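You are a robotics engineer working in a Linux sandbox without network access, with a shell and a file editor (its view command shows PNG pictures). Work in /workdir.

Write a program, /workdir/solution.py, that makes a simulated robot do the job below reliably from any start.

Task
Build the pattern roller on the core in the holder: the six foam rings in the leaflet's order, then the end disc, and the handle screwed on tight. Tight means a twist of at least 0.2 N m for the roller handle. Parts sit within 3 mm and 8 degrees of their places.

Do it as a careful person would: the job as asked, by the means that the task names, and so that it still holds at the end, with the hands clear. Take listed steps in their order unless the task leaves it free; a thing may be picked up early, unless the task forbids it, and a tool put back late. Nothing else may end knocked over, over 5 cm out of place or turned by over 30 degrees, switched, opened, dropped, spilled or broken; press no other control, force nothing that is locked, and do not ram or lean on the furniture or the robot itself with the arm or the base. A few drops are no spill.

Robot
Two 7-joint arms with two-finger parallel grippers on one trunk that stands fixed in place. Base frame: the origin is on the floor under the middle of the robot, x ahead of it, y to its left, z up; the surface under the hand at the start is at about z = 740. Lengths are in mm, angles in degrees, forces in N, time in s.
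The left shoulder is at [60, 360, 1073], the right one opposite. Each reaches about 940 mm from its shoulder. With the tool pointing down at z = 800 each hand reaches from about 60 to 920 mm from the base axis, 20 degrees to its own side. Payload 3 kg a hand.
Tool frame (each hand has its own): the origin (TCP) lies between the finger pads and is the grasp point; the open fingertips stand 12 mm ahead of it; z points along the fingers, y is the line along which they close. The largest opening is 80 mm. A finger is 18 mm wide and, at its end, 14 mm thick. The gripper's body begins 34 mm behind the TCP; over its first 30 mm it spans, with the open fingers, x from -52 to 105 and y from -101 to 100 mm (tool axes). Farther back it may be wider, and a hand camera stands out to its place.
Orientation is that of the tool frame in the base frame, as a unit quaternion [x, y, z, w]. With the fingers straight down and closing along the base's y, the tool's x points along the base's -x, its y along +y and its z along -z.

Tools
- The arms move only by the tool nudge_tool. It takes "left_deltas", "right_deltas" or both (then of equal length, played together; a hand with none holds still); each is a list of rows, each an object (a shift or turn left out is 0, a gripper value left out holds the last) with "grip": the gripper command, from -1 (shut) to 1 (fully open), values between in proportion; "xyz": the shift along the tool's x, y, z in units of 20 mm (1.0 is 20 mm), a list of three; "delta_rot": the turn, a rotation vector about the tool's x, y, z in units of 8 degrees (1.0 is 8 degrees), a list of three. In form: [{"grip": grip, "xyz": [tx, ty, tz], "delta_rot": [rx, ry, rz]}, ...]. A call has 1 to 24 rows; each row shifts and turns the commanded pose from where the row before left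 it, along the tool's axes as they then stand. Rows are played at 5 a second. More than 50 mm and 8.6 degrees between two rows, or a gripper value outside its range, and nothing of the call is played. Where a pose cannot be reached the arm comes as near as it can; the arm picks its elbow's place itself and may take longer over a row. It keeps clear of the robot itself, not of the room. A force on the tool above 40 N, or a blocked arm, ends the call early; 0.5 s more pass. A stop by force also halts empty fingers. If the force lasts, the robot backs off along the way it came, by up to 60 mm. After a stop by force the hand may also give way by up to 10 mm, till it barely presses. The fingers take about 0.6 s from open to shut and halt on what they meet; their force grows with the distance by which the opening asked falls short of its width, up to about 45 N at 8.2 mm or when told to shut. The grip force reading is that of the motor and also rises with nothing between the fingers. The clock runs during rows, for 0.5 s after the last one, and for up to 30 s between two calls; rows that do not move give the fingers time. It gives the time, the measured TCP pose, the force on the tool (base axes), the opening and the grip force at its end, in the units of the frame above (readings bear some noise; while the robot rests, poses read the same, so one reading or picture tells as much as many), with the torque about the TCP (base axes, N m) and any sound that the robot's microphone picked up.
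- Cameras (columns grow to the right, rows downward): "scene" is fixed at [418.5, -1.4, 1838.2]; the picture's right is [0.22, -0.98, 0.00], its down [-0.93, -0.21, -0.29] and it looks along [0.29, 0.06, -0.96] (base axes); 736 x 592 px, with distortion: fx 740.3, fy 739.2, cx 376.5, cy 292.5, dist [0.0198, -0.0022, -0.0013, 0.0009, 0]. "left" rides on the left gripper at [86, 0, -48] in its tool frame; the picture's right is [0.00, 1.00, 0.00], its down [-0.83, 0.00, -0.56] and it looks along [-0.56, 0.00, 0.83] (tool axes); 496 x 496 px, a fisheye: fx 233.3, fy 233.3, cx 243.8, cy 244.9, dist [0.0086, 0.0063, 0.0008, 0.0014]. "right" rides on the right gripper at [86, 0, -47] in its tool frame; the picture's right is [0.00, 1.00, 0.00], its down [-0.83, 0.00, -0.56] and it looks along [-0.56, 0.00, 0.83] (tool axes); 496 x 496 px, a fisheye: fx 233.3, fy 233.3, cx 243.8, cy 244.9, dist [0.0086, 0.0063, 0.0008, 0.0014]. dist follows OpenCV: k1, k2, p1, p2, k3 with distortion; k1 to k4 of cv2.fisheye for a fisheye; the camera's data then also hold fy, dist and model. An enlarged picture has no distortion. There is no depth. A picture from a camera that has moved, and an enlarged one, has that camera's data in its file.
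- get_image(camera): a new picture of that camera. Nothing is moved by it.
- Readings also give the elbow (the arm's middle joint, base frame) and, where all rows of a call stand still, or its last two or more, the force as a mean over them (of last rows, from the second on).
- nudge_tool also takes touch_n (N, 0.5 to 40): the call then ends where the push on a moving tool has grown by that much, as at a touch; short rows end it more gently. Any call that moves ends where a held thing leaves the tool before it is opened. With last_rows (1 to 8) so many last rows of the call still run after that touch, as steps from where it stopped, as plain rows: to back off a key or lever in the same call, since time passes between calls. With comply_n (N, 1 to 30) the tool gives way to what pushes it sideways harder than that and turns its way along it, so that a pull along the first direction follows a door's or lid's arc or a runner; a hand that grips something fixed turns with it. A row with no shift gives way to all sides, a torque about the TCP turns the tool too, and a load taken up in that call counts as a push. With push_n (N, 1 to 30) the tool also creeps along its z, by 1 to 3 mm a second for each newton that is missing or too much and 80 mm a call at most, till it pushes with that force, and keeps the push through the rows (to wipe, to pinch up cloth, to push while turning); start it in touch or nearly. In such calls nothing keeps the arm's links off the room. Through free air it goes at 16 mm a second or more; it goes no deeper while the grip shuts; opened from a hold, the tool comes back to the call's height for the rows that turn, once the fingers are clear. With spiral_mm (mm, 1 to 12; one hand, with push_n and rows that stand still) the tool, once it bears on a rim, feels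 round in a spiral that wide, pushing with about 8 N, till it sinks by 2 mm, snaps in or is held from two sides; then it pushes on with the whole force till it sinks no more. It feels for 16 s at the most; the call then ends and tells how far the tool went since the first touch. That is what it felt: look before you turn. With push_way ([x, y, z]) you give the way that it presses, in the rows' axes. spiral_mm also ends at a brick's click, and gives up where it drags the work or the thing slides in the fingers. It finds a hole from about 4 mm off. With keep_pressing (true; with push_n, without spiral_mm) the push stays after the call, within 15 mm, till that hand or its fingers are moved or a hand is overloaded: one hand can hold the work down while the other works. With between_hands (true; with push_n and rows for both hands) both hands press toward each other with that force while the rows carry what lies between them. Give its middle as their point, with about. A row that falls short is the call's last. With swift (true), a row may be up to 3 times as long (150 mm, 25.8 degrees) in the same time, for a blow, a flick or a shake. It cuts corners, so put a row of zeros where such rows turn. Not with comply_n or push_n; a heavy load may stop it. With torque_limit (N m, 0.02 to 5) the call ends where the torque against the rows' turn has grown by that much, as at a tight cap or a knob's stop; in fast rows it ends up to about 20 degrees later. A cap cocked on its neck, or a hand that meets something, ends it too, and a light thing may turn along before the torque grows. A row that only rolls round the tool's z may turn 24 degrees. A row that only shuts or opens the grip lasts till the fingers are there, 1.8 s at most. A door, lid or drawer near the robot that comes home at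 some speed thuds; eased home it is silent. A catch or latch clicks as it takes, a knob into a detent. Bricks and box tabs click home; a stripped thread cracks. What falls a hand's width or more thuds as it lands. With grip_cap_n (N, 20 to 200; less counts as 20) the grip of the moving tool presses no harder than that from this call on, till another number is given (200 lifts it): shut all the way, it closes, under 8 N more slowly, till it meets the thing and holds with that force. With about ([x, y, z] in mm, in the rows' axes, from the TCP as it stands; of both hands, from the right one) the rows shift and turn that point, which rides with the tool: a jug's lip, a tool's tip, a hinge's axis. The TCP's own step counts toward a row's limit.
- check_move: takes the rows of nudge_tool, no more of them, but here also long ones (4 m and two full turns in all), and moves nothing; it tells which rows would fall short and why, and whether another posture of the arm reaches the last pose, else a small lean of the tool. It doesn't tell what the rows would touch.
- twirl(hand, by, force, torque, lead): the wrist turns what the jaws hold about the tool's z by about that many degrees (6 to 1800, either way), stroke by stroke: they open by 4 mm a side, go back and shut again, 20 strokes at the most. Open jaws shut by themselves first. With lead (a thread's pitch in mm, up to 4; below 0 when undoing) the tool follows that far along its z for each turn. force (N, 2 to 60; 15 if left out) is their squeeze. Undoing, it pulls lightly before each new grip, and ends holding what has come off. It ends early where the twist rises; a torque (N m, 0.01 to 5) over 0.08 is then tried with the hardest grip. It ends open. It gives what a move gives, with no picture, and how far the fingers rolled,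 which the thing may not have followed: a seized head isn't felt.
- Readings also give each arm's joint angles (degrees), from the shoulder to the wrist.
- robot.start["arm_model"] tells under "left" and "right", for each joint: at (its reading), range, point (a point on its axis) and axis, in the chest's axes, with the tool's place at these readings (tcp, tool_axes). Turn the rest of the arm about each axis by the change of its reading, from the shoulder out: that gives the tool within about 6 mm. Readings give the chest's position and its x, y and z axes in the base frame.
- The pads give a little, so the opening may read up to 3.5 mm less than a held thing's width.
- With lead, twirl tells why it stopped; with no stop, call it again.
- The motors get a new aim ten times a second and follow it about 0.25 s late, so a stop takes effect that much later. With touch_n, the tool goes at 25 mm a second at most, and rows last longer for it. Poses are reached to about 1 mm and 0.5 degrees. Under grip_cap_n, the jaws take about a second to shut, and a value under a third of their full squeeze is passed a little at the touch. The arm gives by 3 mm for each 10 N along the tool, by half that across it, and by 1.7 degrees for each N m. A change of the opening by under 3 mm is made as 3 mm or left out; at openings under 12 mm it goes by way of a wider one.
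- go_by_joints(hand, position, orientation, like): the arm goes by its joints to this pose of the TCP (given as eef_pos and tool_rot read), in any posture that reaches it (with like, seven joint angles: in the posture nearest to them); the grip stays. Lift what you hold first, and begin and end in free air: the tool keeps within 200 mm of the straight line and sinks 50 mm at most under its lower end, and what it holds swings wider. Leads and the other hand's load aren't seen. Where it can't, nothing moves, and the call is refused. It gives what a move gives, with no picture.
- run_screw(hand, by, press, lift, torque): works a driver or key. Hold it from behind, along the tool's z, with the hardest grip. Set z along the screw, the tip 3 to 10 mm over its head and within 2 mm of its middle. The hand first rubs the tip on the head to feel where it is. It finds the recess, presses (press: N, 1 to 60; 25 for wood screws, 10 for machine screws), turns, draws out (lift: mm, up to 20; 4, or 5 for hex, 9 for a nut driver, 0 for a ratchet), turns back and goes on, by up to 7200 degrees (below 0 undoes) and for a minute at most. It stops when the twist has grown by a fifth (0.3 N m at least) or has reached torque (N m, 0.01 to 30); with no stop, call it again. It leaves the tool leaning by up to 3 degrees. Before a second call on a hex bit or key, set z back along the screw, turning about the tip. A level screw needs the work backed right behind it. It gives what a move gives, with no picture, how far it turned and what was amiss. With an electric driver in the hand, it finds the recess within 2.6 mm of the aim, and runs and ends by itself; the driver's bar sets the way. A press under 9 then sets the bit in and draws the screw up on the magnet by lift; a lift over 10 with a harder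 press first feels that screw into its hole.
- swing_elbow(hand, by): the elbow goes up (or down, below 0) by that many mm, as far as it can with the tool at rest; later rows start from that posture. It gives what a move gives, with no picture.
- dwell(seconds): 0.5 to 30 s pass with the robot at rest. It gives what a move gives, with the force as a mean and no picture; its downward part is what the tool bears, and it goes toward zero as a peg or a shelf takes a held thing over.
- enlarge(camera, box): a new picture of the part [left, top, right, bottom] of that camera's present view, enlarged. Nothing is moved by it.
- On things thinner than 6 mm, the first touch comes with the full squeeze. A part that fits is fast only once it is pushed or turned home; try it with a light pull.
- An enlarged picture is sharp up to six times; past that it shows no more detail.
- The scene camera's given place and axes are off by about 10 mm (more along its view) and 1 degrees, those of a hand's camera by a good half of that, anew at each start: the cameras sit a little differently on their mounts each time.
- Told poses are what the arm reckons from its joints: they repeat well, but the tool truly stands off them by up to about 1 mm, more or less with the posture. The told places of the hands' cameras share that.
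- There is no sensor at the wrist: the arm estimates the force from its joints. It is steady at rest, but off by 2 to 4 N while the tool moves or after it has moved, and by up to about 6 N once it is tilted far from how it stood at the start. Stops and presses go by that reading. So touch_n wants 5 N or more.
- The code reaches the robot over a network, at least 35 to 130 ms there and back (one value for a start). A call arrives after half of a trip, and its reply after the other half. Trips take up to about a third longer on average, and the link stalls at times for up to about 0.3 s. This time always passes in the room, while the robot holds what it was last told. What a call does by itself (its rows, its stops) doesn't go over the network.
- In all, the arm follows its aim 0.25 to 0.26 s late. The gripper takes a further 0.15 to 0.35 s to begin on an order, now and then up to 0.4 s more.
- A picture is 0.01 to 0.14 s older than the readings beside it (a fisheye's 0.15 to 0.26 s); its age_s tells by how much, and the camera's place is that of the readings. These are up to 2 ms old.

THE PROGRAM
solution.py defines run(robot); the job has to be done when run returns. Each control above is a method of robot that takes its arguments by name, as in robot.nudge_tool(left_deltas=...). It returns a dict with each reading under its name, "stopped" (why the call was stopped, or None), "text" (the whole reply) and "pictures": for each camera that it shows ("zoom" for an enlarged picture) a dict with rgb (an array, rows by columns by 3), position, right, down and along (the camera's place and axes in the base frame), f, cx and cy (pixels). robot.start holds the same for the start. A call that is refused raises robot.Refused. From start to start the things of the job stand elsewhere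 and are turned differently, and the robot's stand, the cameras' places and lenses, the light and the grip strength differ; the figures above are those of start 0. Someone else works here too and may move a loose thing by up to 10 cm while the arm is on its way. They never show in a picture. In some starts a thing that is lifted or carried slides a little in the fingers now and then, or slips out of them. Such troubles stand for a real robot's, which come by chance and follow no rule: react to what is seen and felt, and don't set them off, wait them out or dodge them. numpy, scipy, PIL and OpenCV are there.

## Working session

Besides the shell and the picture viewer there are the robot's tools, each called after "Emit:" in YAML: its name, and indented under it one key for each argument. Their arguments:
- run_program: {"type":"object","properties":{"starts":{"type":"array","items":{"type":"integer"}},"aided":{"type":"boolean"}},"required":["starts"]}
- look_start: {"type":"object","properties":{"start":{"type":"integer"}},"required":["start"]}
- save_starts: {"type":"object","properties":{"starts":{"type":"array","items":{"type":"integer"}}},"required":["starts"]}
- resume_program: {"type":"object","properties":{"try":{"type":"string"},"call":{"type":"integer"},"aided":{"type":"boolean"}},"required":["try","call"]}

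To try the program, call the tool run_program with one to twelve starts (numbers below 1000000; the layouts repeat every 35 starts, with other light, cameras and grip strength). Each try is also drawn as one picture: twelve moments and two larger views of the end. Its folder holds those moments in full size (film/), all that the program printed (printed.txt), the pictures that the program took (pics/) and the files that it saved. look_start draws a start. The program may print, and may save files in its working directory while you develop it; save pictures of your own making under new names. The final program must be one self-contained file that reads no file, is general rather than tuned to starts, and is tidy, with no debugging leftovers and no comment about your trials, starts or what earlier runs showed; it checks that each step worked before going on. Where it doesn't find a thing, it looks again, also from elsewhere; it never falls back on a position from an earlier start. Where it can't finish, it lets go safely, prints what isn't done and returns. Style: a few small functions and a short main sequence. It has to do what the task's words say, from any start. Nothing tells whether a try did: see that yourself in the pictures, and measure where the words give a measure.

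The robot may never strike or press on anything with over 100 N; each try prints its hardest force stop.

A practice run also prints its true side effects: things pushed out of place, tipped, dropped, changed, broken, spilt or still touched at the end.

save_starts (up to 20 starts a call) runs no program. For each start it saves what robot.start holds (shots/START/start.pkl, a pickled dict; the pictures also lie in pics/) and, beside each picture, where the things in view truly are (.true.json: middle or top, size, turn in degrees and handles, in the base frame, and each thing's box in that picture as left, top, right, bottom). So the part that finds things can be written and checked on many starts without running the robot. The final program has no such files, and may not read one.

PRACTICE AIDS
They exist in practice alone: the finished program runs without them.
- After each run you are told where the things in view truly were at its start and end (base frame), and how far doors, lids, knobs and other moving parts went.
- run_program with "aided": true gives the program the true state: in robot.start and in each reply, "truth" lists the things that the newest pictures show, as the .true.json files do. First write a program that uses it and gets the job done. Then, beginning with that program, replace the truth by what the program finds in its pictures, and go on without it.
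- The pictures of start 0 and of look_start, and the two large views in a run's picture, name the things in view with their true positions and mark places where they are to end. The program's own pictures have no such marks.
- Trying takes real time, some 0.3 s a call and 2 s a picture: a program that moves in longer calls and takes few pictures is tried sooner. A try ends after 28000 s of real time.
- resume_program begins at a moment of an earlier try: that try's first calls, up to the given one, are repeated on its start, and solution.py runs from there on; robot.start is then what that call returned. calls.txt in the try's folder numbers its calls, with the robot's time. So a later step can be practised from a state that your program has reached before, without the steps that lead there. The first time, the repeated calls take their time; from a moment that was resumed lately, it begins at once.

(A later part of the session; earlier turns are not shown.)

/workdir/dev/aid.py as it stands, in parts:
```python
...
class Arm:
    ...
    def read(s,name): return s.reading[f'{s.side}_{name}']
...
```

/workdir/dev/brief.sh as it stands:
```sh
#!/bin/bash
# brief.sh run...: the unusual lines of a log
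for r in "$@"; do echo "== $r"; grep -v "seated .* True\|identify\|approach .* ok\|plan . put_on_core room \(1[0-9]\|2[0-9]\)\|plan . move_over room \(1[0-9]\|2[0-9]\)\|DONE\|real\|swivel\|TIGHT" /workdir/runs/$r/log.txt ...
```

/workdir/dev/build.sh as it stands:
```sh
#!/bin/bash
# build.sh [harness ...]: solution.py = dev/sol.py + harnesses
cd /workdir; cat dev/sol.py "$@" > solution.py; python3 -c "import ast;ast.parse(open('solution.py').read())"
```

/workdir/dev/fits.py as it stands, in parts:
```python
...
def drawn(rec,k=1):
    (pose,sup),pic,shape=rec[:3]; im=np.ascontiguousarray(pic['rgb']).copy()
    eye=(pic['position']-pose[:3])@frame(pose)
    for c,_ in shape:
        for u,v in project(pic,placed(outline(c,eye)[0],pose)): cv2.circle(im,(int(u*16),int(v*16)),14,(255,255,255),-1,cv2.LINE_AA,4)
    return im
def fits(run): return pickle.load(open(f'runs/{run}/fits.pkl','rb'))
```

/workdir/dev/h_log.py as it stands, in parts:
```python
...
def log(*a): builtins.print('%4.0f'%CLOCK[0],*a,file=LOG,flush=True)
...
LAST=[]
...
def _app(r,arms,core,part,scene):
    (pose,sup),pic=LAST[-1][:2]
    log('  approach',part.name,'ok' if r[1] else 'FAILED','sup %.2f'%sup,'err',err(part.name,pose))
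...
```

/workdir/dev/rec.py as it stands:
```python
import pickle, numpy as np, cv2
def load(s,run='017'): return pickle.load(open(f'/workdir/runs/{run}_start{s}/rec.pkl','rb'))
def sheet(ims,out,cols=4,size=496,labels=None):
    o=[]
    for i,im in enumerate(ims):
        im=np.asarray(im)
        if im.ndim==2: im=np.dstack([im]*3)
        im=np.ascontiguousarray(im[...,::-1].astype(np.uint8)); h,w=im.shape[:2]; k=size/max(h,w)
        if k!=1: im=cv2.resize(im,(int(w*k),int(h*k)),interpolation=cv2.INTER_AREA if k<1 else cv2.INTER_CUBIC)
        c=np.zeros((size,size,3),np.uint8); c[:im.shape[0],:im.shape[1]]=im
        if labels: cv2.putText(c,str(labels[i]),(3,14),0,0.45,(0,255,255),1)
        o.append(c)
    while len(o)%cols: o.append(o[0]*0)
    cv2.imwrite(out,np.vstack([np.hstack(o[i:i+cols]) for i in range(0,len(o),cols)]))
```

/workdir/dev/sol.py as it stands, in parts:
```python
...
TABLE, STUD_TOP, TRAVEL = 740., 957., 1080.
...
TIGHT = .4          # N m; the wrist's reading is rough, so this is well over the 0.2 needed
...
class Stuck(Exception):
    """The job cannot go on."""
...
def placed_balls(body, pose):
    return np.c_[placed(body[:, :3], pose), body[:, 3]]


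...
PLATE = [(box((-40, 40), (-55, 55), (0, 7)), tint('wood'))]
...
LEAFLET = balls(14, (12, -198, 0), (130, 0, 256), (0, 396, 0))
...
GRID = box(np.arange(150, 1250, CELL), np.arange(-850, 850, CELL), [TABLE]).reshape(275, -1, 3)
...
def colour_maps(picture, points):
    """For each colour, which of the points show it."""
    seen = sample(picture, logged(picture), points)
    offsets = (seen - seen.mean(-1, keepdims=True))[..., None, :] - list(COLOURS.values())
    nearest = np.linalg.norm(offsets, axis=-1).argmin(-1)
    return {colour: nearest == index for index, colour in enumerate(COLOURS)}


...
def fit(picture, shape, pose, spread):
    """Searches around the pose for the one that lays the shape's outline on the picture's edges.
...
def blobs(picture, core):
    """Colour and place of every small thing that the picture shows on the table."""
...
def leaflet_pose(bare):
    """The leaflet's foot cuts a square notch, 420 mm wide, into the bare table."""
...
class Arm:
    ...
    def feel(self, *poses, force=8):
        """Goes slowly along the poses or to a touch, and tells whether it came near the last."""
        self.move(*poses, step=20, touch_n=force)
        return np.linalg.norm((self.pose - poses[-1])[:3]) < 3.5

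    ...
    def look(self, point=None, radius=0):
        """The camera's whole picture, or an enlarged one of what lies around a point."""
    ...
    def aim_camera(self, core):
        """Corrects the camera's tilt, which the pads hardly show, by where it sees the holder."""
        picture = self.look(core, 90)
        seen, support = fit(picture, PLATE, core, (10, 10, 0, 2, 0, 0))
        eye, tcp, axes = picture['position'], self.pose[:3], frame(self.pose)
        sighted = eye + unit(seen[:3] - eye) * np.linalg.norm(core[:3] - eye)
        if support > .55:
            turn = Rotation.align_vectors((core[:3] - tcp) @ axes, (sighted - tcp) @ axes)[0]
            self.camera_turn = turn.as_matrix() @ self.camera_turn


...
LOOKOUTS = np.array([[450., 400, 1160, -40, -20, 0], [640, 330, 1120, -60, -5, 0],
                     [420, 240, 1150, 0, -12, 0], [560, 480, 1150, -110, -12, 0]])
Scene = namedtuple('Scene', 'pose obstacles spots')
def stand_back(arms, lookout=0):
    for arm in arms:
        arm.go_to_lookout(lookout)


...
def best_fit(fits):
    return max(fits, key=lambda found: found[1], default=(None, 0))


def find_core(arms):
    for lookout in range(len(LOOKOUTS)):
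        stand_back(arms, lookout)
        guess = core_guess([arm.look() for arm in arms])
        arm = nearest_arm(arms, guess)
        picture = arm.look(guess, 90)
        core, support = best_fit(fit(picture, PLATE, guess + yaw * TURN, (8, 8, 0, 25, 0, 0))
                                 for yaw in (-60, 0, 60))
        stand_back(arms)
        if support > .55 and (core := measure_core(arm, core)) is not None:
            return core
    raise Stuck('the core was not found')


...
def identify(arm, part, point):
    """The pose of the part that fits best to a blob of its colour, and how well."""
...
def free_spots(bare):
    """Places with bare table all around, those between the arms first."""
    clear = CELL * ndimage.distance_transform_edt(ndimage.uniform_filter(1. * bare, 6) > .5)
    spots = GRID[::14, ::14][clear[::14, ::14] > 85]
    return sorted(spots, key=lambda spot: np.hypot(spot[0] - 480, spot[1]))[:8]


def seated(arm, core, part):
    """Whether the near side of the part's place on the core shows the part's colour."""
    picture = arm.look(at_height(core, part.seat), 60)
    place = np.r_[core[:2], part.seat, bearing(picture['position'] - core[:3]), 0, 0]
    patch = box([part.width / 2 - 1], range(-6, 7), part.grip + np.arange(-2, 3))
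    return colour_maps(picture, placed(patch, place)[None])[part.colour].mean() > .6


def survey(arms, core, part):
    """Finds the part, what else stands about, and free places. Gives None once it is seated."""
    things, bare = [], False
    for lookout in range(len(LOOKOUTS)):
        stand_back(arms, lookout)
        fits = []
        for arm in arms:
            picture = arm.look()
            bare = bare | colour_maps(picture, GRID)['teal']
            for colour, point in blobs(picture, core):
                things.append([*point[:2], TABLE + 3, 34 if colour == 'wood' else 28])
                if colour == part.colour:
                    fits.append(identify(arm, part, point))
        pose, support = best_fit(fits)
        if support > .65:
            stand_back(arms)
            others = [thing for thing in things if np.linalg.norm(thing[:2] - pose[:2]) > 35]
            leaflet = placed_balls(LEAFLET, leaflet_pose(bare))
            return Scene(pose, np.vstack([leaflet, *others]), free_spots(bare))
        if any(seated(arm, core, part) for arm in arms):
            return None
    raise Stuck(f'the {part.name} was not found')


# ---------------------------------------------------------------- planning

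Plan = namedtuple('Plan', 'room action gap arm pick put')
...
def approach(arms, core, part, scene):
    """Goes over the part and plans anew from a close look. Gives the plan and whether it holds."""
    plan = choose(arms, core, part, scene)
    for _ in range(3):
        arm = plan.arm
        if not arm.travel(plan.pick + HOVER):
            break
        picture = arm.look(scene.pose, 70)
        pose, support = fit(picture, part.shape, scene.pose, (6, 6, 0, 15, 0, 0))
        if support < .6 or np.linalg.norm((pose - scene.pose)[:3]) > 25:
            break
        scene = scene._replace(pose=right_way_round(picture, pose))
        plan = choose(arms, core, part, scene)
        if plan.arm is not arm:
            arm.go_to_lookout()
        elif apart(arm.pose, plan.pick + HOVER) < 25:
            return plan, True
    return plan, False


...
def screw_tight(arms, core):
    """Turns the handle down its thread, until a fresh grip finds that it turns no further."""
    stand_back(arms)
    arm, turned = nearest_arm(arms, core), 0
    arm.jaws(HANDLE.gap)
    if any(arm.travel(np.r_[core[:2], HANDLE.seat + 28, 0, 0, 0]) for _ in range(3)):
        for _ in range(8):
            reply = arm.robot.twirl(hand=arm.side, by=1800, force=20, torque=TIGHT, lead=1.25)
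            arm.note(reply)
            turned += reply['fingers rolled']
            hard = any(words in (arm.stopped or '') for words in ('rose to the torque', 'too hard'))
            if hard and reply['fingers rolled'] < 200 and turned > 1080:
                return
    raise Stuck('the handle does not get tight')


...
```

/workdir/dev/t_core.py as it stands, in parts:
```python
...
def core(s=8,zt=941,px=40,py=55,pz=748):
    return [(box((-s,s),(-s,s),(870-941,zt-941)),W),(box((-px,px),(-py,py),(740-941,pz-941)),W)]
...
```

```bash
cd /workdir; dev/brief.sh 034_start11 | head -70; for s in 25 0 5 8 15 16 26; do dev/brief.sh 034_start$s | grep -v "thread_on True.*probes \[ *-\?[0-9.]*\] gap"; done
```

```text
== 034_start11
 51 core [711.5 -48.8 740. -0.4 0. 0. ] err [ 1.5 1.2 -0.4] 
 96 thread_on True red ring r lean 10 true off [1.3 1. 0.1 0.1 0. ] gauge 0.2 probes [-6.] gap 52.1
 104 plan l drag room 8 pick [792, 7, 761, -156, 8, 10] put [806, -7, 761, -156, 8, 10]
 126 plan l drag room 8 pick [801, 24, 765, -160, 16, 5] put [806, 5, 765, -160, 16, 5]
 136 nudge_tool left {'touch_n': 8} -> TOUCH [801.6 24.6 768. ] F [ 1.1 -0.5 -1.4] 
 137 dragged [ 0.7 0.1 2.7 -0. 0.4 0.3] wanted [ 5.2 -19.3] moved [ 6. -19. 0.]
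 145 plan r drag room 12 pick [822, -94, 769, 12, -24, 0] put [835, -142, 769, 12, -24, 0]
 166 plan r drag room 8 pick [858, -56, 763, -124, 44, -10] put [879, -134, 763, -124, 44, -10]
 186 plan r drag room 9 pick [859, -56, 763, -124, 44, -10] put [838, -134, 763, -124, 44, -10]
 194 nudge_tool right {'touch_n': 8} -> TOUCH [859.4 -57.1 766.3] F [ 2.2 0.4 -1.2] 
 198 dragged [ 0.5 0. 1. 0.2 -0.1 0.1] wanted [-20.7 -77.3] moved [-21. -73. 0.]
 253 thread_on True orange ring r lean 20 true off [1.8 1. 0.3 1. 0. ] gauge -0.2 probes [-6.1] gap 52.1
 306 thread_on True yellow ring r lean 0 true off [ 1.4 0.7 -0.6 -0.6 0. ] gauge 0.4 probes [-4.6] gap 52.1
 372 thread_on True green ring r lean 0 true off [ 0.9 0.5 0.1 -0.2 0. ] gauge -0.2 probes [20.3 21.7 21.1 -6.5] gap 52.1
 397 approach blue ring FAILED sup 0.26 err [-23.1 -18.1 0. -6.5]
 419 approach blue ring FAILED sup 0.21 err [-13.4 -28.1 0. 44.4]
 443 approach blue ring FAILED sup 0.23 err [-13.2 -28.8 0. -41.9]
 467 approach blue ring FAILED sup 0.37 err [-14.8 -27.6 0. 13.2]
 491 approach blue ring FAILED sup 0.27 err [ 22.4 -25.2 0. 18.6]
 514 approach blue ring FAILED sup 0.32 err [-21.7 -17.8 0. -9.2]
 536 approach blue ring FAILED sup 0.84 err [ 2.5 -0. 0. -2. ]
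 558 approach blue ring FAILED sup 0.19 err [-14.5 -27.5 0. 41.6]
 582 approach blue ring FAILED sup 0.25 err [-13.8 -28.7 0. 43.6]
 608 approach blue ring FAILED sup 0.28 err [ -0.9 -32.4 0. -35.6]
 633 approach blue ring FAILED sup 0.26 err [-14.3 -28.4 0. 41.7]
 657 approach blue ring FAILED sup 0.41 err [-15.2 -28.4 0. 15. ]
 681 approach blue ring FAILED sup 0.25 err [ 11.2 -31.1 0. -1.5]
 706 approach blue ring FAILED sup 0.38 err [ -6.7 -34.9 0. 44.7]
 731 approach blue ring FAILED sup 0.23 err [ 12. -30.4 0. 0.8]
 754 approach blue ring FAILED sup 0.32 err [ 22. -26. 0. 17.8]
 777 approach blue ring FAILED sup 0.19 err [ 11.3 -30.2 0. 1.7]
 800 approach blue ring FAILED sup 0.37 err [-22. -17.4 0. -12.9]
 823 approach blue ring FAILED sup 0.21 err [-23.9 -19.8 0. 21.1]
 847 approach blue ring FAILED sup 0.23 err [ -0.1 -32.6 0. -23.1]
== 034_start25
 52 core [708.5 150. 740. -0.2 0. 0. ] err [-1.5 -0. -0.2] 
 321 plan l drag room -6 pick [848, 135, 772, 104, 28, 5] put [834, 121, 772, 104, 28, 5]
 342 plan l drag room -6 pick [850, 150, 765, 84, 24, -5] put [830, 155, 765, 84, 24, -5]
 360 plan l drag room -7 pick [850, 151, 765, 84, 24, -5] put [831, 156, 765, 84, 24, -5]
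 367 nudge_tool left {'touch_n': 8} -> TOUCH [851.1 150.6 767.4] F [-0.8 0.1 0.3] 
 369 LEANT ['the left forearm leant on something, up to 13 N']
 369 dragged [ 0.3 2.2 1.3 0.2 0.1 -0.2] wanted [-19.3 5.2] moved [-16. 10. 0.]
 370 LEANT ['the left forearm leant on something, up to 12 N']
 372 LEANT ['the left forearm leant on something, up to 12 N']
 378 plan l drag room -2 pick [832, 151, 772, 100, 24, 5] put [837, 132, 772, 100, 24, 5]
 398 plan l drag room -2 pick [833, 152, 772, 100, 24, 5] put [838, 132, 772, 100, 24, 5]
 406 nudge_tool left {'touch_n': 8} -> TOUCH [834.4 151.7 776. ] F [-1.2 0.1 -0.9] 
 407 dragged [ 0.2 0.2 3.3 0.1 0.1 -0.1] wanted [ 5.2 -19.3] moved [ 7. -18. 0.]
 417 plan l drag room -2 pick [839, 130, 772, 104, 36, 5] put [844, 111, 772, 104, 36, 5]
 437 plan l drag room -3 pick [840, 131, 772, 104, 36, 5] put [845, 112, 772, 104, 36, 5]
 445 nudge_tool left {'touch_n': 8} -> TOUCH [840.7 130.2 771.7] F [-1.8 0. 0.3] 
 446 dragged [ 1.1 1.1 -0.4 -0.1 0.3 -0.5] wanted [ 5.2 -19.3] moved [ 7. -16. 0.]
 456 plan l drag room -6 pick [846, 109, 773, 116, 52, 10] put [851, 90, 773, 116, 52, 10]
 475 nudge_tool left {'touch_n': 8} -> TOUCH [846. 109.9 874. ] F [-0.9 -0.2 0.9] 
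 475 approach purple ring FAILED sup 0.93 err [-3.9 -2.4 0. 1.6]
 482 plan l drag room -7 pick [845, 115, 765, 96, 48, -5] put [850, 96, 765, 96, 48, -5]
 502 plan l drag room -6 pick [845, 118, 768, 96, 40, 0] put [840, 99, 768, 96, 40, 0]
 510 nudge_tool left {'touch_n': 8} -> TOUCH [847.2 118.9 768.3] F [-1.2 -0.1 0.1] 
 512 LEANT ['the left forearm leant on something, up to 9 N']
 512 dragged [ 1.2 2.1 -0.9 -0.2 0.3 -0.6] wanted [ -5.2 -19.3] moved [ -3. -16. 0.]
 513 LEANT ['the left forearm leant on something, up to 8 N']
 515 LEANT ['the left forearm leant on something, up to 8 N']
 704 set_down [-1.7 -1. -1.4 -0.8 0.5 -0.7] gap 28.8
 767 thread_on True handle l lean 0 true off [-1.8 0.4 0.6 0.2 1. ] gauge -0.7 probes [5.4 6.2 5.9 6. 0.2] gap 28.5
 850 twirl left -> [ 708.3 149.4 1007.6] F [-0.3 1.3 0.4] 1120.0
 886 twirl left -> rose to the torque asked for [ 707.9 149.3 1006.7] F [-0.8 1.5 0.9] 312.0
 898 twirl left -> rose to the torque asked for [ 708.1 149.6 1006.7] F [ 0.2 -0.1 0.1] 2.0
== 034_start0
 53 core [711. 50.1 740. -0.1 0. 0. ] err [ 1. 0.1 -0.1] 
 70 approach red ring FAILED sup 0.49 err [-26.3 -16.4 0. -11. ]
 103 nudge_tool right {} -> the held thing left the tool [ 773.2 -160.5 1014.2] F [-1.2 0. -1. ] 
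 103 set_down [ -1. 0.6 260.2 0.2 -0.2 0.2] gap 42.1
 328 thread_on True green ring l lean 0 true off [ 1.2 -0.4 -0.3 1.9 0. ] gauge 0.0 probes [20.7 20.9 21.2 -5.6] gap 51.8
 393 plan r drag room 9 pick [864, 4, 772, 20, -36, -5] put [851, -44, 772, 20, -36, -5]
 412 plan r drag room 9 pick [864, 4, 772, 20, -36, -5] put [851, -44, 772, 20, -36, -5]
 419 nudge_tool right {'touch_n': 8} -> TOUCH [864.8 5.1 776.7] F [-4.6 0.3 1.2] 
 422 dragged [-0.5 -0.6 2.4 0.1 0.2 -0.3] wanted [-12.9 -48.3] moved [-13. -43. 0.]
 537 plan r move_over room 9 pick [614, 32, 756, 60, -20, 0] put [489, -66, 798, 0, 70, 0]
 555 plan r move_over room 9 pick [613, 32, 756, 60, -20, 0] put [489, -66, 798, 0, 70, 0]
 580 set_down [-1. 0.1 0.3 0.4 0. 0.1] gap 28.8
 714 twirl left -> [ 709.1 50.5 1008.2] F [ 0.8 0.4 -0.2] 1130.0
 752 twirl left -> rose to the torque asked for [ 709.8 50.2 1008.1] F [0. 0.3 0.3] 312.0
 767 twirl left -> rose to the torque asked for [ 709.4 49.8 1008.6] F [-0.7 0.5 0.6] 43.0
== 034_start5
 51 core [658.5 100.3 740. -0.2 0. 0. ] err [-1.5 0.3 -0.2] 
 104 plan l move_over room 8 pick [745, 139, 757, 55, 30, 0] put [487, -10, 757, -3, 30, 0]
 122 plan l put_on_core room 8 pick [748, 142, 757, 60, 30, 0] put [660, 100, 935, -23, 30, 0]
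 167 thread_on True orange ring l lean 30 true off [-3.2 0.7 0.6 0.1 0. ] gauge -1.2 probes [20.9 21.1 21.1 21.4 21.6 -6.8] gap 52.2
 442 plan l move_over room 7 pick [835, 159, 756, 86, 10, 0] put [505, -77, 756, 125, 10, 0]
 461 plan l move_over room 4 pick [837, 160, 756, 111, 20, 0] put [440, 8, 756, -120, 20, 0]
 478 plan l move_over room 4 pick [837, 160, 756, 111, 20, 0] put [440, 8, 756, -120, 20, 0]
 506 nudge_tool left {'touch_n': 8} -> TOUCH [440.8 8.2 756.7] F [ 1.3 -0.7 -0.8] 
 506 set_down [ 0.3 0. 0.3 -0.2 -0. -0.1] gap 29.1
 561 nudge_tool right {'touch_n': 8} -> TOUCH [ 489.8 -121.7 797.2] F [-0.7 1.8 1.7] 
 561 set_down [ 0.4 0.3 -0.8 -0.1 -0.2 0.1] gap 29.1
 689 twirl left -> [ 659.1 99.7 1004.8] F [ 2.2 -1.8 0.6] 1140.0
 725 twirl left -> rose to the torque asked for [ 659.6 99.7 1004.1] F [ 0.9 -0.3 0.3] 318.0
 763 twirl left -> rose to the torque asked for [ 660.2 107.5 1006.2] F [ 1.2 0.1 -0.1] 198.0
== 034_start8
 52 core [710.6 51.2 740. -0.6 0. 0. ] err [ 0.6 1.2 -0.6] 
 108 thread_on True red ring r lean 0 true off [ 0. 0.6 -0.7 -0.9 0. ] gauge 0.5 probes [20. 21.1 20.9 -6.4] gap 52.4
 172 plan l drag room 11 pick [834, 122, 776, -16, -20, 10] put [870, 158, 776, -16, -20, 10]
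 192 plan l drag room 16 pick [839, 120, 776, -20, -24, 10] put [851, 168, 776, -20, -24, 10]
 200 nudge_tool left {'touch_n': 8} -> TOUCH [840. 119.4 777.2] F [-0.5 -1. 0.8] 
 203 dragged [-0.4 -0.2 0.9 0.1 -0. -0.1] wanted [12.9 48.3] moved [12. 47. 0.]
 211 plan l drag room 19 pick [839, 169, 761, 0, -8, -10] put [853, 183, 761, 0, -8, -10]
 232 plan l drag room 18 pick [839, 170, 761, 0, -8, -10] put [853, 184, 761, 0, -8, -10]
 240 nudge_tool left {'touch_n': 8} -> TOUCH [838.9 169.9 762.7] F [-1.6 -0.4 1.8] 
 242 dragged [-0.5 -1. 1.3 0.3 0.1 0.1] wanted [14.1 14.1] moved [12. 10. 0.]
 250 plan l put_on_core room 9 pick [847, 139, 756, -10, -20, 0] put [710, 51, 934, -17, -20, 0]
 267 plan l put_on_core room 8 pick [849, 137, 757, 0, -28, 0] put [709, 51, 935, -9, -28, 0]
 355 thread_on True green ring r lean 0 true off [ 0. 1.2 -0.3 -3. 0. ] gauge 0.0 probes [21.3 21.4 -5.3] gap 52.4
 471 thread_on True purple ring l lean 0 true off [-1.4 1.3 0.1 -0.1 1. ] gauge -0.6 probes [20.8 21.1 0.4] gap 52.4
 590 nudge_tool left {'touch_n': 8} -> TOUCH [467.8 -78.1 756.6] F [-1.8 0.2 0.9] 
 590 set_down [ 0.9 -1.1 0.6 -0.1 0.2 -0.4] gap 29.2
 664 nudge_tool right {'touch_n': 8} -> TOUCH [376.9 -8.6 798.6] F [2.3 2.7 2.2] 
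 664 set_down [-0.5 1.4 0.6 -0.2 -0.4 0.2] gap 28.9
 793 twirl left -> [ 709.6 49.6 1005.8] F [-1.3 -1.5 -1.4] 1130.0
 840 twirl left -> rose to the torque asked for [ 709.3 50.3 1004.5] F [0.6 0.8 0.4] 370.0
 856 twirl left -> rose to the torque asked for [ 709.7 50.3 1004.5] F [-1.8 -1.1 -0.5] 42.0
== 034_start15
 52 core [709.5 49.5 740. 0.7 0. 0. ] err [-0.5 -0.5 0.7] 
 233 approach green ring FAILED sup 0.00 err [36. 61.2 0. 32. ]
 349 plan l move_over room 8 pick [798, 99, 756, 65, 20, 0] put [487, -10, 756, 8, 20, 0]
 368 plan l drag room 22 pick [793, 139, 761, 8, 8, -10] put [798, 158, 761, 8, 8, -10]
 388 plan l drag room 22 pick [793, 139, 761, 8, 8, -10] put [798, 158, 761, 8, 8, -10]
 398 nudge_tool left {'touch_n': 8} -> TOUCH [792.8 138.6 762.5] F [-1.1 0.4 1.5] 
 400 dragged [-0.5 -2.8 1.1 0.2 -0. -0. ] wanted [ 5.2 19.3] moved [ 4. 12. 0.]
 558 set_down [ 1.6 -0.1 -0.3 0.5 -0.3 0.1] gap 28.5
 609 set_down [ 0. 0.3 -0.7 -0.1 0. 0.1] gap 28.9
 669 thread_on True handle l lean 0 true off [-4.5 -1.1 -0.8 9.8 2. ] gauge 0.0 probes [6. 6.2 6. 5.7 0.1] gap 25.4
 753 twirl left -> [ 709.4 49.8 1006.1] F [-0.2 -0.5 -0.9] 1130.0
 790 twirl left -> rose to the torque asked for [ 710.3 50.7 1005.7] F [-0.1 -0.1 -0.7] 312.0
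 802 twirl left -> rose to the torque asked for [ 709.5 49.8 1005.8] F [ 0.6 -0.2 -0.8] 2.0
== 034_start16
 53 core [662.1 -98.7 740. -0.2 0. 0. ] err [ 2.1 1.3 -0.2] 
 109 thread_on True red ring r lean -20 true off [1.9 0.8 0.3 2.3 0. ] gauge -0.8 probes [21.9 21.7 21.7 -6.3] gap 52.5
 174 thread_on True orange ring r lean 0 true off [ 1.6 0.7 -0.2 -0.2 0. ] gauge -0.6 probes [21.2 21.4 21.1 -6. ] gap 52.1
 239 plan l put_on_core room 8 pick [729, -47, 757, -120, -28, 0] put [661, -98, 935, -29, -28, 0]
 257 plan l drag room 22 pick [727, -7, 773, 4, 0, 5] put [741, 7, 773, 4, 0, 5]
 283 plan l drag room 22 pick [723, -7, 773, 8, 0, 5] put [737, 7, 773, 8, 0, 5]
 296 nudge_tool left {'touch_n': 8} -> TOUCH [723.1 -7.3 773.8] F [1.3 2.2 1.5] 
 297 dragged [ 0.2 -1.3 1.7 -0.2 -0.3 -0.3] wanted [14.1 14.1] moved [15. 11. 0.]
 469 thread_on True purple ring r lean 20 true off [1.2 0.9 1.2 1. 0. ] gauge -1.0 probes [21.4 22.1 21.6 0.4] gap 52.1
 572 set_down [ 0.6 -0.5 0.1 -0.2 -0.1 -0. ] gap 28.7
 645 set_down [-0.1 -1.1 -0.3 -0.8 0.2 -0.6] gap 28.7
 695 thread_on True handle l lean 0 true off [ 1.2 1.4 1.1 -2. 1. ] gauge -1.0 probes [5.9 0. ] gap 25.4
 779 twirl right -> [ 660. -100.2 1006.5] F [-1.6 -0.3 -0.3] 980.0
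 828 twirl right -> rose to the torque asked for [ 659.6 -100. 1004.9] F [-0.8 -0.3 -0.1] 491.0
 840 twirl right -> rose to the torque asked for [ 659.8 -100.1 1004.9] F [-1.6 -1.1 -0.2] 2.0
== 034_start26
 52 core [711.4 48.6 740. -0.8 0. 0. ] err [ 1.4 -1.4 -0.8] 
 106 plan r drag room 10 pick [826, -10, 769, -104, 28, 0] put [748, -30, 769, -104, 28, 0]
 127 plan r drag room 10 pick [825, -10, 769, -104, 28, 0] put [748, -31, 769, -104, 28, 0]
 133 nudge_tool right {'touch_n': 8} -> TOUCH [826.4 -10.3 773.4] F [ 0.1 1.7 -0.3] 
 137 dragged [-1.1 -0.5 2.6 -0.2 -0.3 -0.3] wanted [-77.3 -20.7] moved [-74. -25. 0.]
 173 REFUSED go_by_joints {'hand': 'right', 'position': [np.float64(711.6211454537183), np.float64(48.114740670797445), np.float64(1080.0)], 'orientation': [np.float64(0.5072346453376447), np.float64(
 262 thread_on True yellow ring l lean -10 true off [ 1.8 -1.7 0.5 -1.1 0. ] gauge -0.8 probes [22.5 22.1 22.1 -5.1] gap 52.4
 325 thread_on True green ring l lean 0 true off [ 0.9 -0.8 0.1 -1.1 0. ] gauge -0.3 probes [20.1 21.3 21.3 -5.6] gap 52.7
 444 thread_on True purple ring r lean 10 true off [ 1.9 -1.4 0.1 -1.8 0. ] gauge -0.4 probes [21. 21.5 21.4 0.6] gap 52.4
 506 thread_on True end disc l lean -20 true off [ 0.9 -1.4 -0.7 -0.2 0. ] gauge -0.2 probes [ 3. 2.9 2.7 -0.2] gap 45.6
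 556 set_down [ 0.4 1.5 -1.3 0.6 0.2 0.4] gap 28.9
 608 thread_on True handle l lean 0 true off [ 2.2 -0.9 -0.2 -1.2 1. ] gauge 0.2 probes [ 5.7 5.9 -0.1] gap 28.9
 689 twirl left -> [ 708.9 49.8 1004.1] F [-0.5 -0.3 0. ] 1130.0
 724 twirl left -> rose to the torque asked for [ 709.8 49.9 1003.5] F [-0.7 0.2 0.9] 312.0
 736 twirl left -> rose to the torque asked for [ 710.2 50.1 1003.5] F [-0.5 -0.3 0.6] 1.0
```

```bash
cd /workdir; cat dev/fits.py; sed -n '/DONE green/,+22p' runs/034_start11/log.txt | cut -c1-170; grep -n "twirl" runs/034_start5/calls.txt | cut -c1-200; python3 - <<'E'
import pickle
R=pickle.load(open('runs/034_start5/replies.pkl','rb'))
for r in R:
    if r[1]=='twirl': print(r[6]['text'][:900],'\n')
E
```

```text
import sys,pickle; sys.path.insert(0,'dev')
from sol import *
from rec import sheet
def drawn(rec,k=1):
    (pose,sup),pic,shape=rec[:3]; im=np.ascontiguousarray(pic['rgb']).copy()
    eye=(pic['position']-pose[:3])@frame(pose)
    for c,_ in shape:
        for u,v in project(pic,placed(outline(c,eye)[0],pose)): cv2.circle(im,(int(u*16),int(v*16)),14,(255,255,255),-1,cv2.LINE_AA,4)
    return im
def fits(run): return pickle.load(open(f'runs/{run}/fits.pkl','rb'))
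 380 DONE green ring true [710.0, -50.0, 891.0]
 380   identify blue ring l [724.5 247.8  15.3   0. ] sup 0.87 err [ 5.5 -0.2  0.  -2.7]
 380   identify blue ring r [714.6 223.5  16.3   0. ] sup 0.93 err [ -4.4 -24.5   0.   -1.7]
 380   plan l put_on_core room 22 pick [715, 223, 754, 0, 0, 0] put [711, -49, 932, -17, 0, 0]
 397   approach blue ring FAILED sup 0.26 err [-23.1 -18.1   0.   -6.5]
 403   identify blue ring l [724.3 247.7  14.3   0. ] sup 0.90 err [ 5.3 -0.3  0.  -3.7]
 403   identify blue ring r [714.7 223.5  15.9   0. ] sup 0.92 err [ -4.3 -24.5   0.   -2.1]
 403   plan l put_on_core room 22 pick [715, 223, 754, -40, 0, 0] put [711, -49, 932, 34, 0, 0]
 419   approach blue ring FAILED sup 0.21 err [-13.4 -28.1   0.   44.4]
 425   identify blue ring l [724.7 247.7  14.6   0. ] sup 0.92 err [ 5.7 -0.3  0.  -3.4]
 425   identify blue ring r [714.9 223.6  17.3   0. ] sup 0.95 err [ -4.1 -24.4   0.   -0.7]
 425   plan l put_on_core room 22 pick [716, 223, 756, -20, 20, 0] put [712, -48, 934, 52, 20, 0]
 443   approach blue ring FAILED sup 0.23 err [-13.2 -28.8   0.  -41.9]
 450   identify blue ring l [724.1 247.7  17.1   0. ] sup 0.91 err [ 5.1 -0.3  0.  -0.9]
 450   identify blue ring r [714.8 223.6  19.    0. ] sup 0.94 err [ -4.2 -24.4   0.    1. ]
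 450   plan l put_on_core room 18 pick [714, 223, 755, 30, -10, 0] put [711, -49, 933, 11, -10, 0]
 467   approach blue ring FAILED sup 0.37 err [-14.8 -27.6   0.   13.2]
 473   identify blue ring l [724.3 247.6  17.6   0. ] sup 0.90 err [ 5.3 -0.4  0.  -0.4]
 473   identify blue ring r [714.9 223.7  16.1   0. ] sup 0.94 err [ -4.1 -24.3   0.   -1.9]
 473   plan l put_on_core room 18 pick [714, 223, 755, -150, 10, 0] put [711, -49, 933, -167, 10, 0]
 491   approach blue ring FAILED sup 0.27 err [ 22.4 -25.2   0.   18.6]
 497   identify blue ring l [724.4 247.6  17.1   0. ] sup 0.88 err [ 5.4 -0.4  0.  -0.9]
 497   identify blue ring r [714.9 223.8  16.3   0. ] sup 0.94 err [ -4.1 -24.2   0.   -1.7]
366:366 689.2 s twirl
367:367 725.1 s twirl
368:368 763.3 s twirl
clock: 689.2
left_eef_pos: [659.1, 99.7, 1004.8]
left_tool_rot: [0.868, -0.497, -0.004, -0.002]
left_contact_force: [2.2, -1.8, 0.6]
left_mean force: [2.66, -1.39, 0.6]
left_ft_torque: [0.33, 0.16, -0.12]
left_finger_gap: 40.6
left_gripper_force: 0.1
left_joint angles: [-10.3, 27.0, 39.5, 98.1, -19.4, 62.2, -204.2]
left_elbow: [266.0, 344.3, 1326.0]
right_eef_pos: [450.8, -399.9, 1160.1]
right_tool_rot: [-0.334, 0.927, 0.06, 0.163]
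right_contact_force: [2.5, 1.3, 1.3]
right_mean force: [2.5, 1.37, 1.31]
right_ft_torque: [0.03, 0.29, -0.07]
right_finger_gap: 80.1
right_gripper_force: 0.0
right_joint angles: [-11.4, -38.1, -0.6, 145.2, 17.4, 61.4, -58.3]
right_elbow: [-68.0, -335.0, 1372.1]
chest position: [-0.0, -0.1, 1072.9]
chest axes: [[1.0, 0.0, 0.0], [0.0, 1.0, 0.0], [0.0, 0.0, 1.0]]
fingers rolled: 1140.0
strokes: 7 

clock: 725.1
left_eef_pos: [659.6, 99.7, 1004.1]
left_tool_rot: [0.983, 0.182, -0.002, -0.003]
left_contact_force: [0.9, -0.3, 0.3]
left_mean force: [0.92, -0.26, 0.28]
left_ft_torque: [-0.01, 0.03, -0.09]
left_finger_gap: 40.5
left_gripper_force: 0.0
left_joint angles: [-0.6, 24.3, 27.8, 98.3, -13.0, 60.9, -127.5]
left_elbow: [257.0, 324.1, 1331.2]
right_eef_pos: [450.8, -400.0, 1160.1]
right_tool_rot: [-0.334, 0.927, 0.06, 0.163]
right_contact_force: [2.0, 0.6, 1.7]
right_mean force: [1.99, 0.75, 1.79]
right_ft_torque: [-0.01, 0.22, -0.06]
right_finger_gap: 80.1
right_gripper_force: 0.0
right_joint angles: [-11.4, -38.1, -0.6, 145.2, 17.4, 61.4, -58.3]
right_elbow: [-68.0, -335.0, 1372.1]
chest position: [-0.0, -0.1, 1072.9]
chest axes: [[1.0, 0.0, 0.0], [0.0, 1.0, 0.0], [0.0, 0.0, 1.0]]
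fingers rolled: 318.0
strokes: 4
stopped: the twist at the wrist rose to the torque asked for 

clock: 763.3
left_eef_pos: [660.2, 107.5, 1006.2]
left_tool_rot: [0.714, 0.7, 0.002, -0.004]
left_contact_force: [1.2, 0.1, -0.1]
left_mean force: [1.18, 0.08, -0.04]
left_ft_torque: [0.08, -0.05, -0.15]
left_finger_gap: 44.0
left_gripper_force: 0.1
left_joint angles: [7.0, 22.3, 18.1, 99.1, -8.3, 60.2, -63.1]
left_elbow: [248.0, 310.9, 1336.1]
right_eef_pos: [450.8, -400.0, 1160.1]
right_tool_rot: [-0.334, 0.927, 0.06, 0.163]
right_contact_force: [0.8, 2.3, 2.3]
right_mean force: [0.69, 2.23, 2.18]
right_ft_torque: [-0.2, 0.22, -0.15]
right_finger_gap: 80.1
right_gripper_force: 0.1
right_joint angles: [-11.4, -38.1, -0.6, 145.2, 17.3, 61.4, -58.3]
right_elbow: [-68.0, -335.0, 1372.1]
chest position: [-0.0, -0.1, 1072.9]
chest axes: [[1.0, 0.0, 0.0], [0.0, 1.0, 0.0], [0.0, 0.0, 1.0]]
fingers rolled: 198.0
strokes: 5
stopped: the twist at the wrist rose to the torque asked for 
```

```bash
cd /workdir; python3 - <<'E'
import re,glob,numpy as np
rows=[]
for f in sorted(glob.glob('runs/03[24]_*/log.txt')+glob.glob('runs/029_*/log.txt')):
    for l in open(f):
        m=re.search(r'identify (.*?) ([lr]) \[(.*?)\] sup ([\d.]+) err \[(.*?)\]',l)
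        if m:
            p=np.array(m[3].split(),float); e=np.array(m[5].split(),float)
            cam=np.array([400,420*(1 if m[2]=='l' else -1),1180]); d=np.linalg.norm(cam-[*p[:2],750])
            rows.append((m[1],d,float(m[4]),np.hypot(*e[:2]),f))
for lo,hi in((0,550),(550,650),(650,750),(750,850),(850,1200)):
    r=[x for x in rows if lo<=x[1]<hi and x[3]<40]; print(lo,hi,len(r),'err pct',np.percentile([x[3] for x in r],[50,90,100]).round(1),'sup',np.percentile([x[2] for x in r],[0,10,50]).round(2))
print([ (x[0],int(x[1]),x[2],int(x[3])) for x in rows if x[3]>=40])
E
```

```text
0 550 45 err pct [1.6 4.  9. ] sup [0.83 0.86 0.91]
550 650 119 err pct [2.3 5.5 6.4] sup [0.82 0.88 0.93]
650 750 103 err pct [ 2.5  4.7 17.2] sup [0.77 0.9  0.94]
750 850 76 err pct [ 3.9 24.8 25.2] sup [0.68 0.92 0.94]
850 1200 40 err pct [4.5 6.5 6.7] sup [0.92 0.93 0.95]
[]
```

```bash
cd /workdir; head -1 runs/034_start11/log.txt; grep identify runs/034_start11/log.txt | head -14 | cut -c1-120; python3 - <<'E'
import sys; sys.path.insert(0,'dev')
from fits import *
np.set_printoptions(suppress=True,precision=1)
import glob
for run in sorted(glob.glob('runs/034_*')):
    F=fits(run[5:]); print(run,[(f[5][:3],(f[0][0]-f[3])[[0,1,2,3,5]],round(float(f[0][1]),2)) for f in F if f[5] in('aim_camera',)])
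F=fits('034_start11'); ims=[cv2.resize(drawn(f),(420,420)) for f in F if f[5] in('aim_camera','calibrate')]
from PIL import Image; Image.fromarray(np.hstack(ims)).save('tmp/a.png')
E
```

```text
  51 core [711.5 -48.8 740.   -0.4   0.    0. ] err [ 1.5  1.2 -0.4] supports [0.95, 0.97, 0.6, 0.62, 0.62, 0.78, 0.8, 0.85, 0.4, 0.8, 0.8, 0.88, 0.78] cam [array([2.3, 4.3, 1.3]), array([2.3, 2. , 0.4])]
  51   identify red ring l [ 520.1 -271.9   13.8    0. ] sup 0.98 err [-1.9 11.1  0.  -0.2]
  51   identify red ring r [ 521.  -289.8   14.7    0. ] sup 0.90 err [-1.  -6.8  0.   0.7]
 104   identify orange ring l [816.3 -17.6  25.2   0. ] sup 0.93 err [ 2.3 -0.6  0.  -1.8]
 104   identify orange ring r [808.8 -33.1  25.8   0. ] sup 0.97 err [ -5.2 -16.1   0.   -1.2]
 145   identify orange ring l [821.1 -36.2  25.4   0. ] sup 0.93 err [ 2.1 -0.2  0.  -1.6]
 145   identify orange ring r [813.9 -50.9  26.8   0. ] sup 0.95 err [ -5.1 -14.9   0.   -0.2]
 207   identify orange ring l [ 799.2 -108.1   29.     0. ] sup 0.83 err [ 1.2  0.9  0.  -1. ]
 207   identify orange ring r [ 793.  -122.4   31.4    0. ] sup 0.91 err [ -5.  -13.4   0.    1.4]
 262   identify yellow ring l [ 675.7 -247.3   15.1    0. ] sup 0.95 err [-2.3  5.7  0.  -1.9]
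 262   identify yellow ring r [ 675.  -261.5   16.9    0. ] sup 0.97 err [-3.  -8.5  0.  -0.1]
 314   identify green ring l [577.7 140.8 -14.3   0. ] sup 0.85 err [ 2.7  2.8  0.  -1.3]
 314   identify green ring r [574.5 120.8 -13.6   0. ] sup 0.94 err [ -0.5 -17.2   0.   -0.6]
 380   identify blue ring l [724.5 247.8  15.3   0. ] sup 0.87 err [ 5.5 -0.2  0.  -2.7]
 380   identify blue ring r [714.6 223.5  16.3   0. ] sup 0.93 err [ -4.4 -24.5   0.   -1.7]
runs/034_start0 [('aim', array([ 5.4, -4.5,  0. ,  1.2,  0. ]), 0.75), ('aim', array([ 6. , -1.4,  0. , -0.9,  0. ]), 0.78)]
runs/034_start11 [('aim', array([-7.9, -6.1,  0. , -0.8,  0. ]), 0.78), ('aim', array([ -3.3, -13.2,   0. ,  -0.9,   0. ]), 0.55)]
runs/034_start15 [('aim', array([5.7, 5.3, 0. , 0.8, 0. ]), 0.72), ('aim', array([ 1.4,  7.8,  0. , -0.8,  0. ]), 0.78)]
runs/034_start16 [('aim', array([3.6, 0.4, 0. , 2. , 0. ]), 0.75), ('aim', array([10.4,  6.7,  0. , -0.7,  0. ]), 0.75)]
runs/034_start25 [('aim', array([ 4.5, -8.1,  0. ,  0. ,  0. ]), 0.78), ('aim', array([-3. , -4.1,  0. , -0.1,  0. ]), 0.72)]
runs/034_start26 [('aim', array([-2.1, -0.3,  0. ,  0.9,  0. ]), 0.75), ('aim', array([19.1, 11.3,  0. ,  0.4,  0. ]), 0.68)]
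runs/034_start5 [('aim', array([ 1. , -2.9,  0. ,  0.4,  0. ]), 0.75), ('aim', array([13. ,  7.3,  0. , -2. ,  0. ]), 0.75)]
runs/034_start8 [('aim', array([-3.9, -1.7,  0. ,  0.9,  0. ]), 0.7), ('aim', array([ 5.6, -1.7,  0. , -0.3,  0. ]), 0.75)]
```

View /workdir/tmp/a.png

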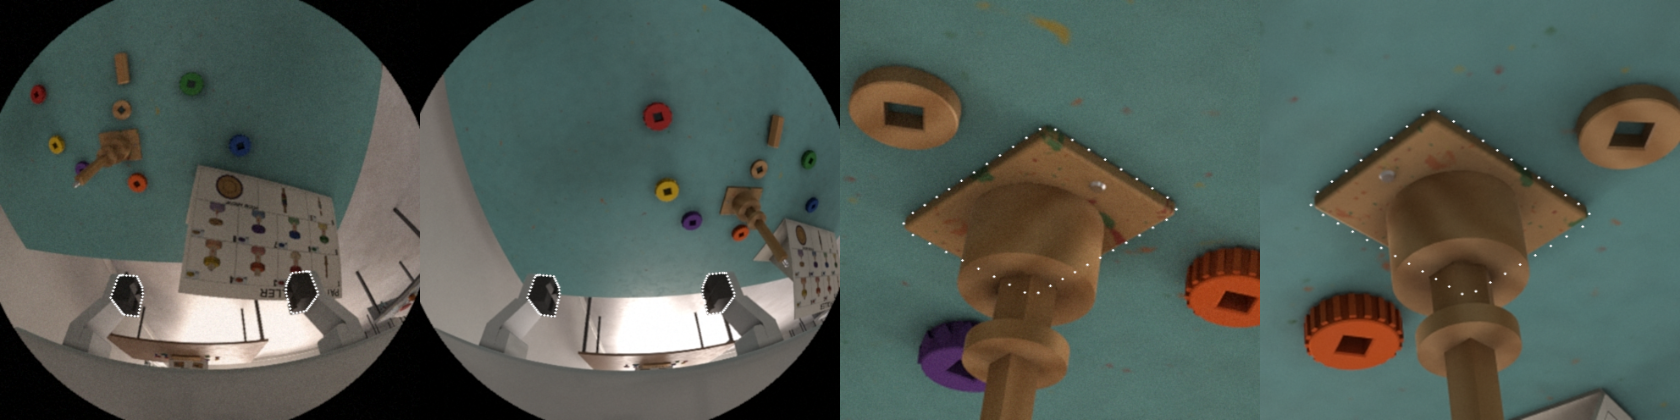

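```bash
cd /workdir; python3 - <<'E'
s=open('dev/sol.py').read()
def rep(a,b):
    global s
    assert s.count(a)==1,a
    s=s.replace(a,b)
rep('''        seen, support = fit(picture, PLATE, core, (10, 10, 0, 2, 0, 0))''','''        seen, support = fit(picture, PLATE, core, (12, 12, 0, 2, 0, 0))''')
rep('''        if support > .55:
            turn''','''        if support > .4:
            turn''')
rep("if support > .55 and (core :=","if support > .45 and (core :=")
a=s.index("def survey("); b=s.index("# ---------------------------------------------------------------- planning")
s=s[:a]+'''def survey(arms, core, part):
    """Finds the part, what else stands about, and free places. Gives None once it is seated."""
    others, bare = [], False
    for lookout in range(len(LOOKOUTS)):
        stand_back(arms, lookout)
        fits = []
        for arm in arms:
            picture = arm.look()
            bare = bare | colour_maps(picture, GRID)['teal']
            for colour, point in blobs(picture, core):
                pose, support = identify(arm, part, point) if colour == part.colour else (None, 0)
                if support > .65:
                    fits.append((pose, support - np.linalg.norm(point - picture['position']) / 2000))
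                else:
                    others.append([*point[:2], TABLE + 3, 34 if colour == 'wood' else 28])
        if fits:
            stand_back(arms)
            pose, leaflet = best_fit(fits)[0], placed_balls(LEAFLET, leaflet_pose(bare))
            others = [other for other in others if np.linalg.norm(other[:2] - pose[:2]) > 35]
            return Scene(pose, np.vstack([leaflet, *others]), free_spots(bare))
        if any(seated(arm, core, part) for arm in arms):
            return None
    raise Stuck(f'the {part.name} was not found')


'''+s[b:]
rep('''        pose, support = fit(picture, part.shape, scene.pose, (6, 6, 0, 15, 0, 0))
        if support < .6 or np.linalg.norm((pose - scene.pose)[:3]) > 25:
''','''        pose, support = best_fit(fit(picture, part.shape, scene.pose, (spread, spread, 0, 15, 0, 0))
                                 for spread in (6, 16))
        if support < .6:
''')
rep('''        for _ in range(8):
            reply =''','''        for _ in range(8):
            arm.feel(np.r_[core[:2], arm.pose[2:4], 0, 0])
            reply =''')
open('dev/sol.py','w').write(s)
h=open('dev/h_log.py').read()
h=h.replace("(pose,sup),pic=LAST[-1][:2]","pose,sup=best_fit([LAST[-1][0],LAST[-2][0]])")
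open('dev/h_log.py','w').write(h)
E
dev/build.sh dev/h_log.py
cat > dev/brief.sh <<'E'
#!/bin/bash
# brief.sh run...: the unusual lines of a log
for r in "$@"; do echo "== $r: $(grep -c 'DONE' /workdir/runs/$r/log.txt) done; probes $(grep thread_on /workdir/runs/$r/log.txt | sed 's/.*probes \[ *//; s/\].*//' | awk '{printf NF" "}'); twirls $(grep twirl /workdir/runs/$r/log.txt | awk '{printf int($NF)" "}'); $(grep -c dragged /workdir/runs/$r/log.txt) drags; core $(grep -o 'err \[[^]]*\] supp' /workdir/runs/$r/log.txt | sed 's/  */ /g; s/ supp//')"
grep -v "seated .* True\|identify\|approach .* ok\|plan . [a-z_]* room \([4-9]\|1[0-9]\|2[0-9]\) \|DONE\|real\|swivel\|TIGHT\|thread_on True\|twirl\| core \[\|dragged\|TOUCH \[ *[0-9.]* *[-0-9.]* *7[0-9][0-9]\|set_down \[[-0-9. ]\{0,36\}\] gap 2[5-9]" /workdir/runs/$r/log.txt | sed 's/  */ /g' | cut -c1-170; done
E
dev/brief.sh 034_start25 034_start0
```

```text
== 034_start25: 8 done; probes 1 1 1 1 1 1 1 5 ; twirls 1120 312 2 ; 4 drags; core err [-1.5 -0. -0.2]
 321 plan l drag room -6 pick [848, 135, 772, 104, 28, 5] put [834, 121, 772, 104, 28, 5]
 342 plan l drag room -6 pick [850, 150, 765, 84, 24, -5] put [830, 155, 765, 84, 24, -5]
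 360 plan l drag room -7 pick [850, 151, 765, 84, 24, -5] put [831, 156, 765, 84, 24, -5]
 369 LEANT ['the left forearm leant on something, up to 13 N']
 370 LEANT ['the left forearm leant on something, up to 12 N']
 372 LEANT ['the left forearm leant on something, up to 12 N']
 378 plan l drag room -2 pick [832, 151, 772, 100, 24, 5] put [837, 132, 772, 100, 24, 5]
 398 plan l drag room -2 pick [833, 152, 772, 100, 24, 5] put [838, 132, 772, 100, 24, 5]
 417 plan l drag room -2 pick [839, 130, 772, 104, 36, 5] put [844, 111, 772, 104, 36, 5]
 437 plan l drag room -3 pick [840, 131, 772, 104, 36, 5] put [845, 112, 772, 104, 36, 5]
 456 plan l drag room -6 pick [846, 109, 773, 116, 52, 10] put [851, 90, 773, 116, 52, 10]
 475 nudge_tool left {'touch_n': 8} -> TOUCH [846. 109.9 874. ] F [-0.9 -0.2 0.9] 
 475 approach purple ring FAILED sup 0.93 err [-3.9 -2.4 0. 1.6]
 482 plan l drag room -7 pick [845, 115, 765, 96, 48, -5] put [850, 96, 765, 96, 48, -5]
 502 plan l drag room -6 pick [845, 118, 768, 96, 40, 0] put [840, 99, 768, 96, 40, 0]
 512 LEANT ['the left forearm leant on something, up to 9 N']
 513 LEANT ['the left forearm leant on something, up to 8 N']
 515 LEANT ['the left forearm leant on something, up to 8 N']
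== 034_start0: 8 done; probes 1 1 1 4 1 1 1 1 ; twirls 1130 312 43 ; 1 drags; core err [ 1. 0.1 -0.1]
 70 approach red ring FAILED sup 0.49 err [-26.3 -16.4 0. -11. ]
 103 nudge_tool right {} -> the held thing left the tool [ 773.2 -160.5 1014.2] F [-1.2 0. -1. ] 
 103 set_down [ -1. 0.6 260.2 0.2 -0.2 0.2] gap 42.1
```

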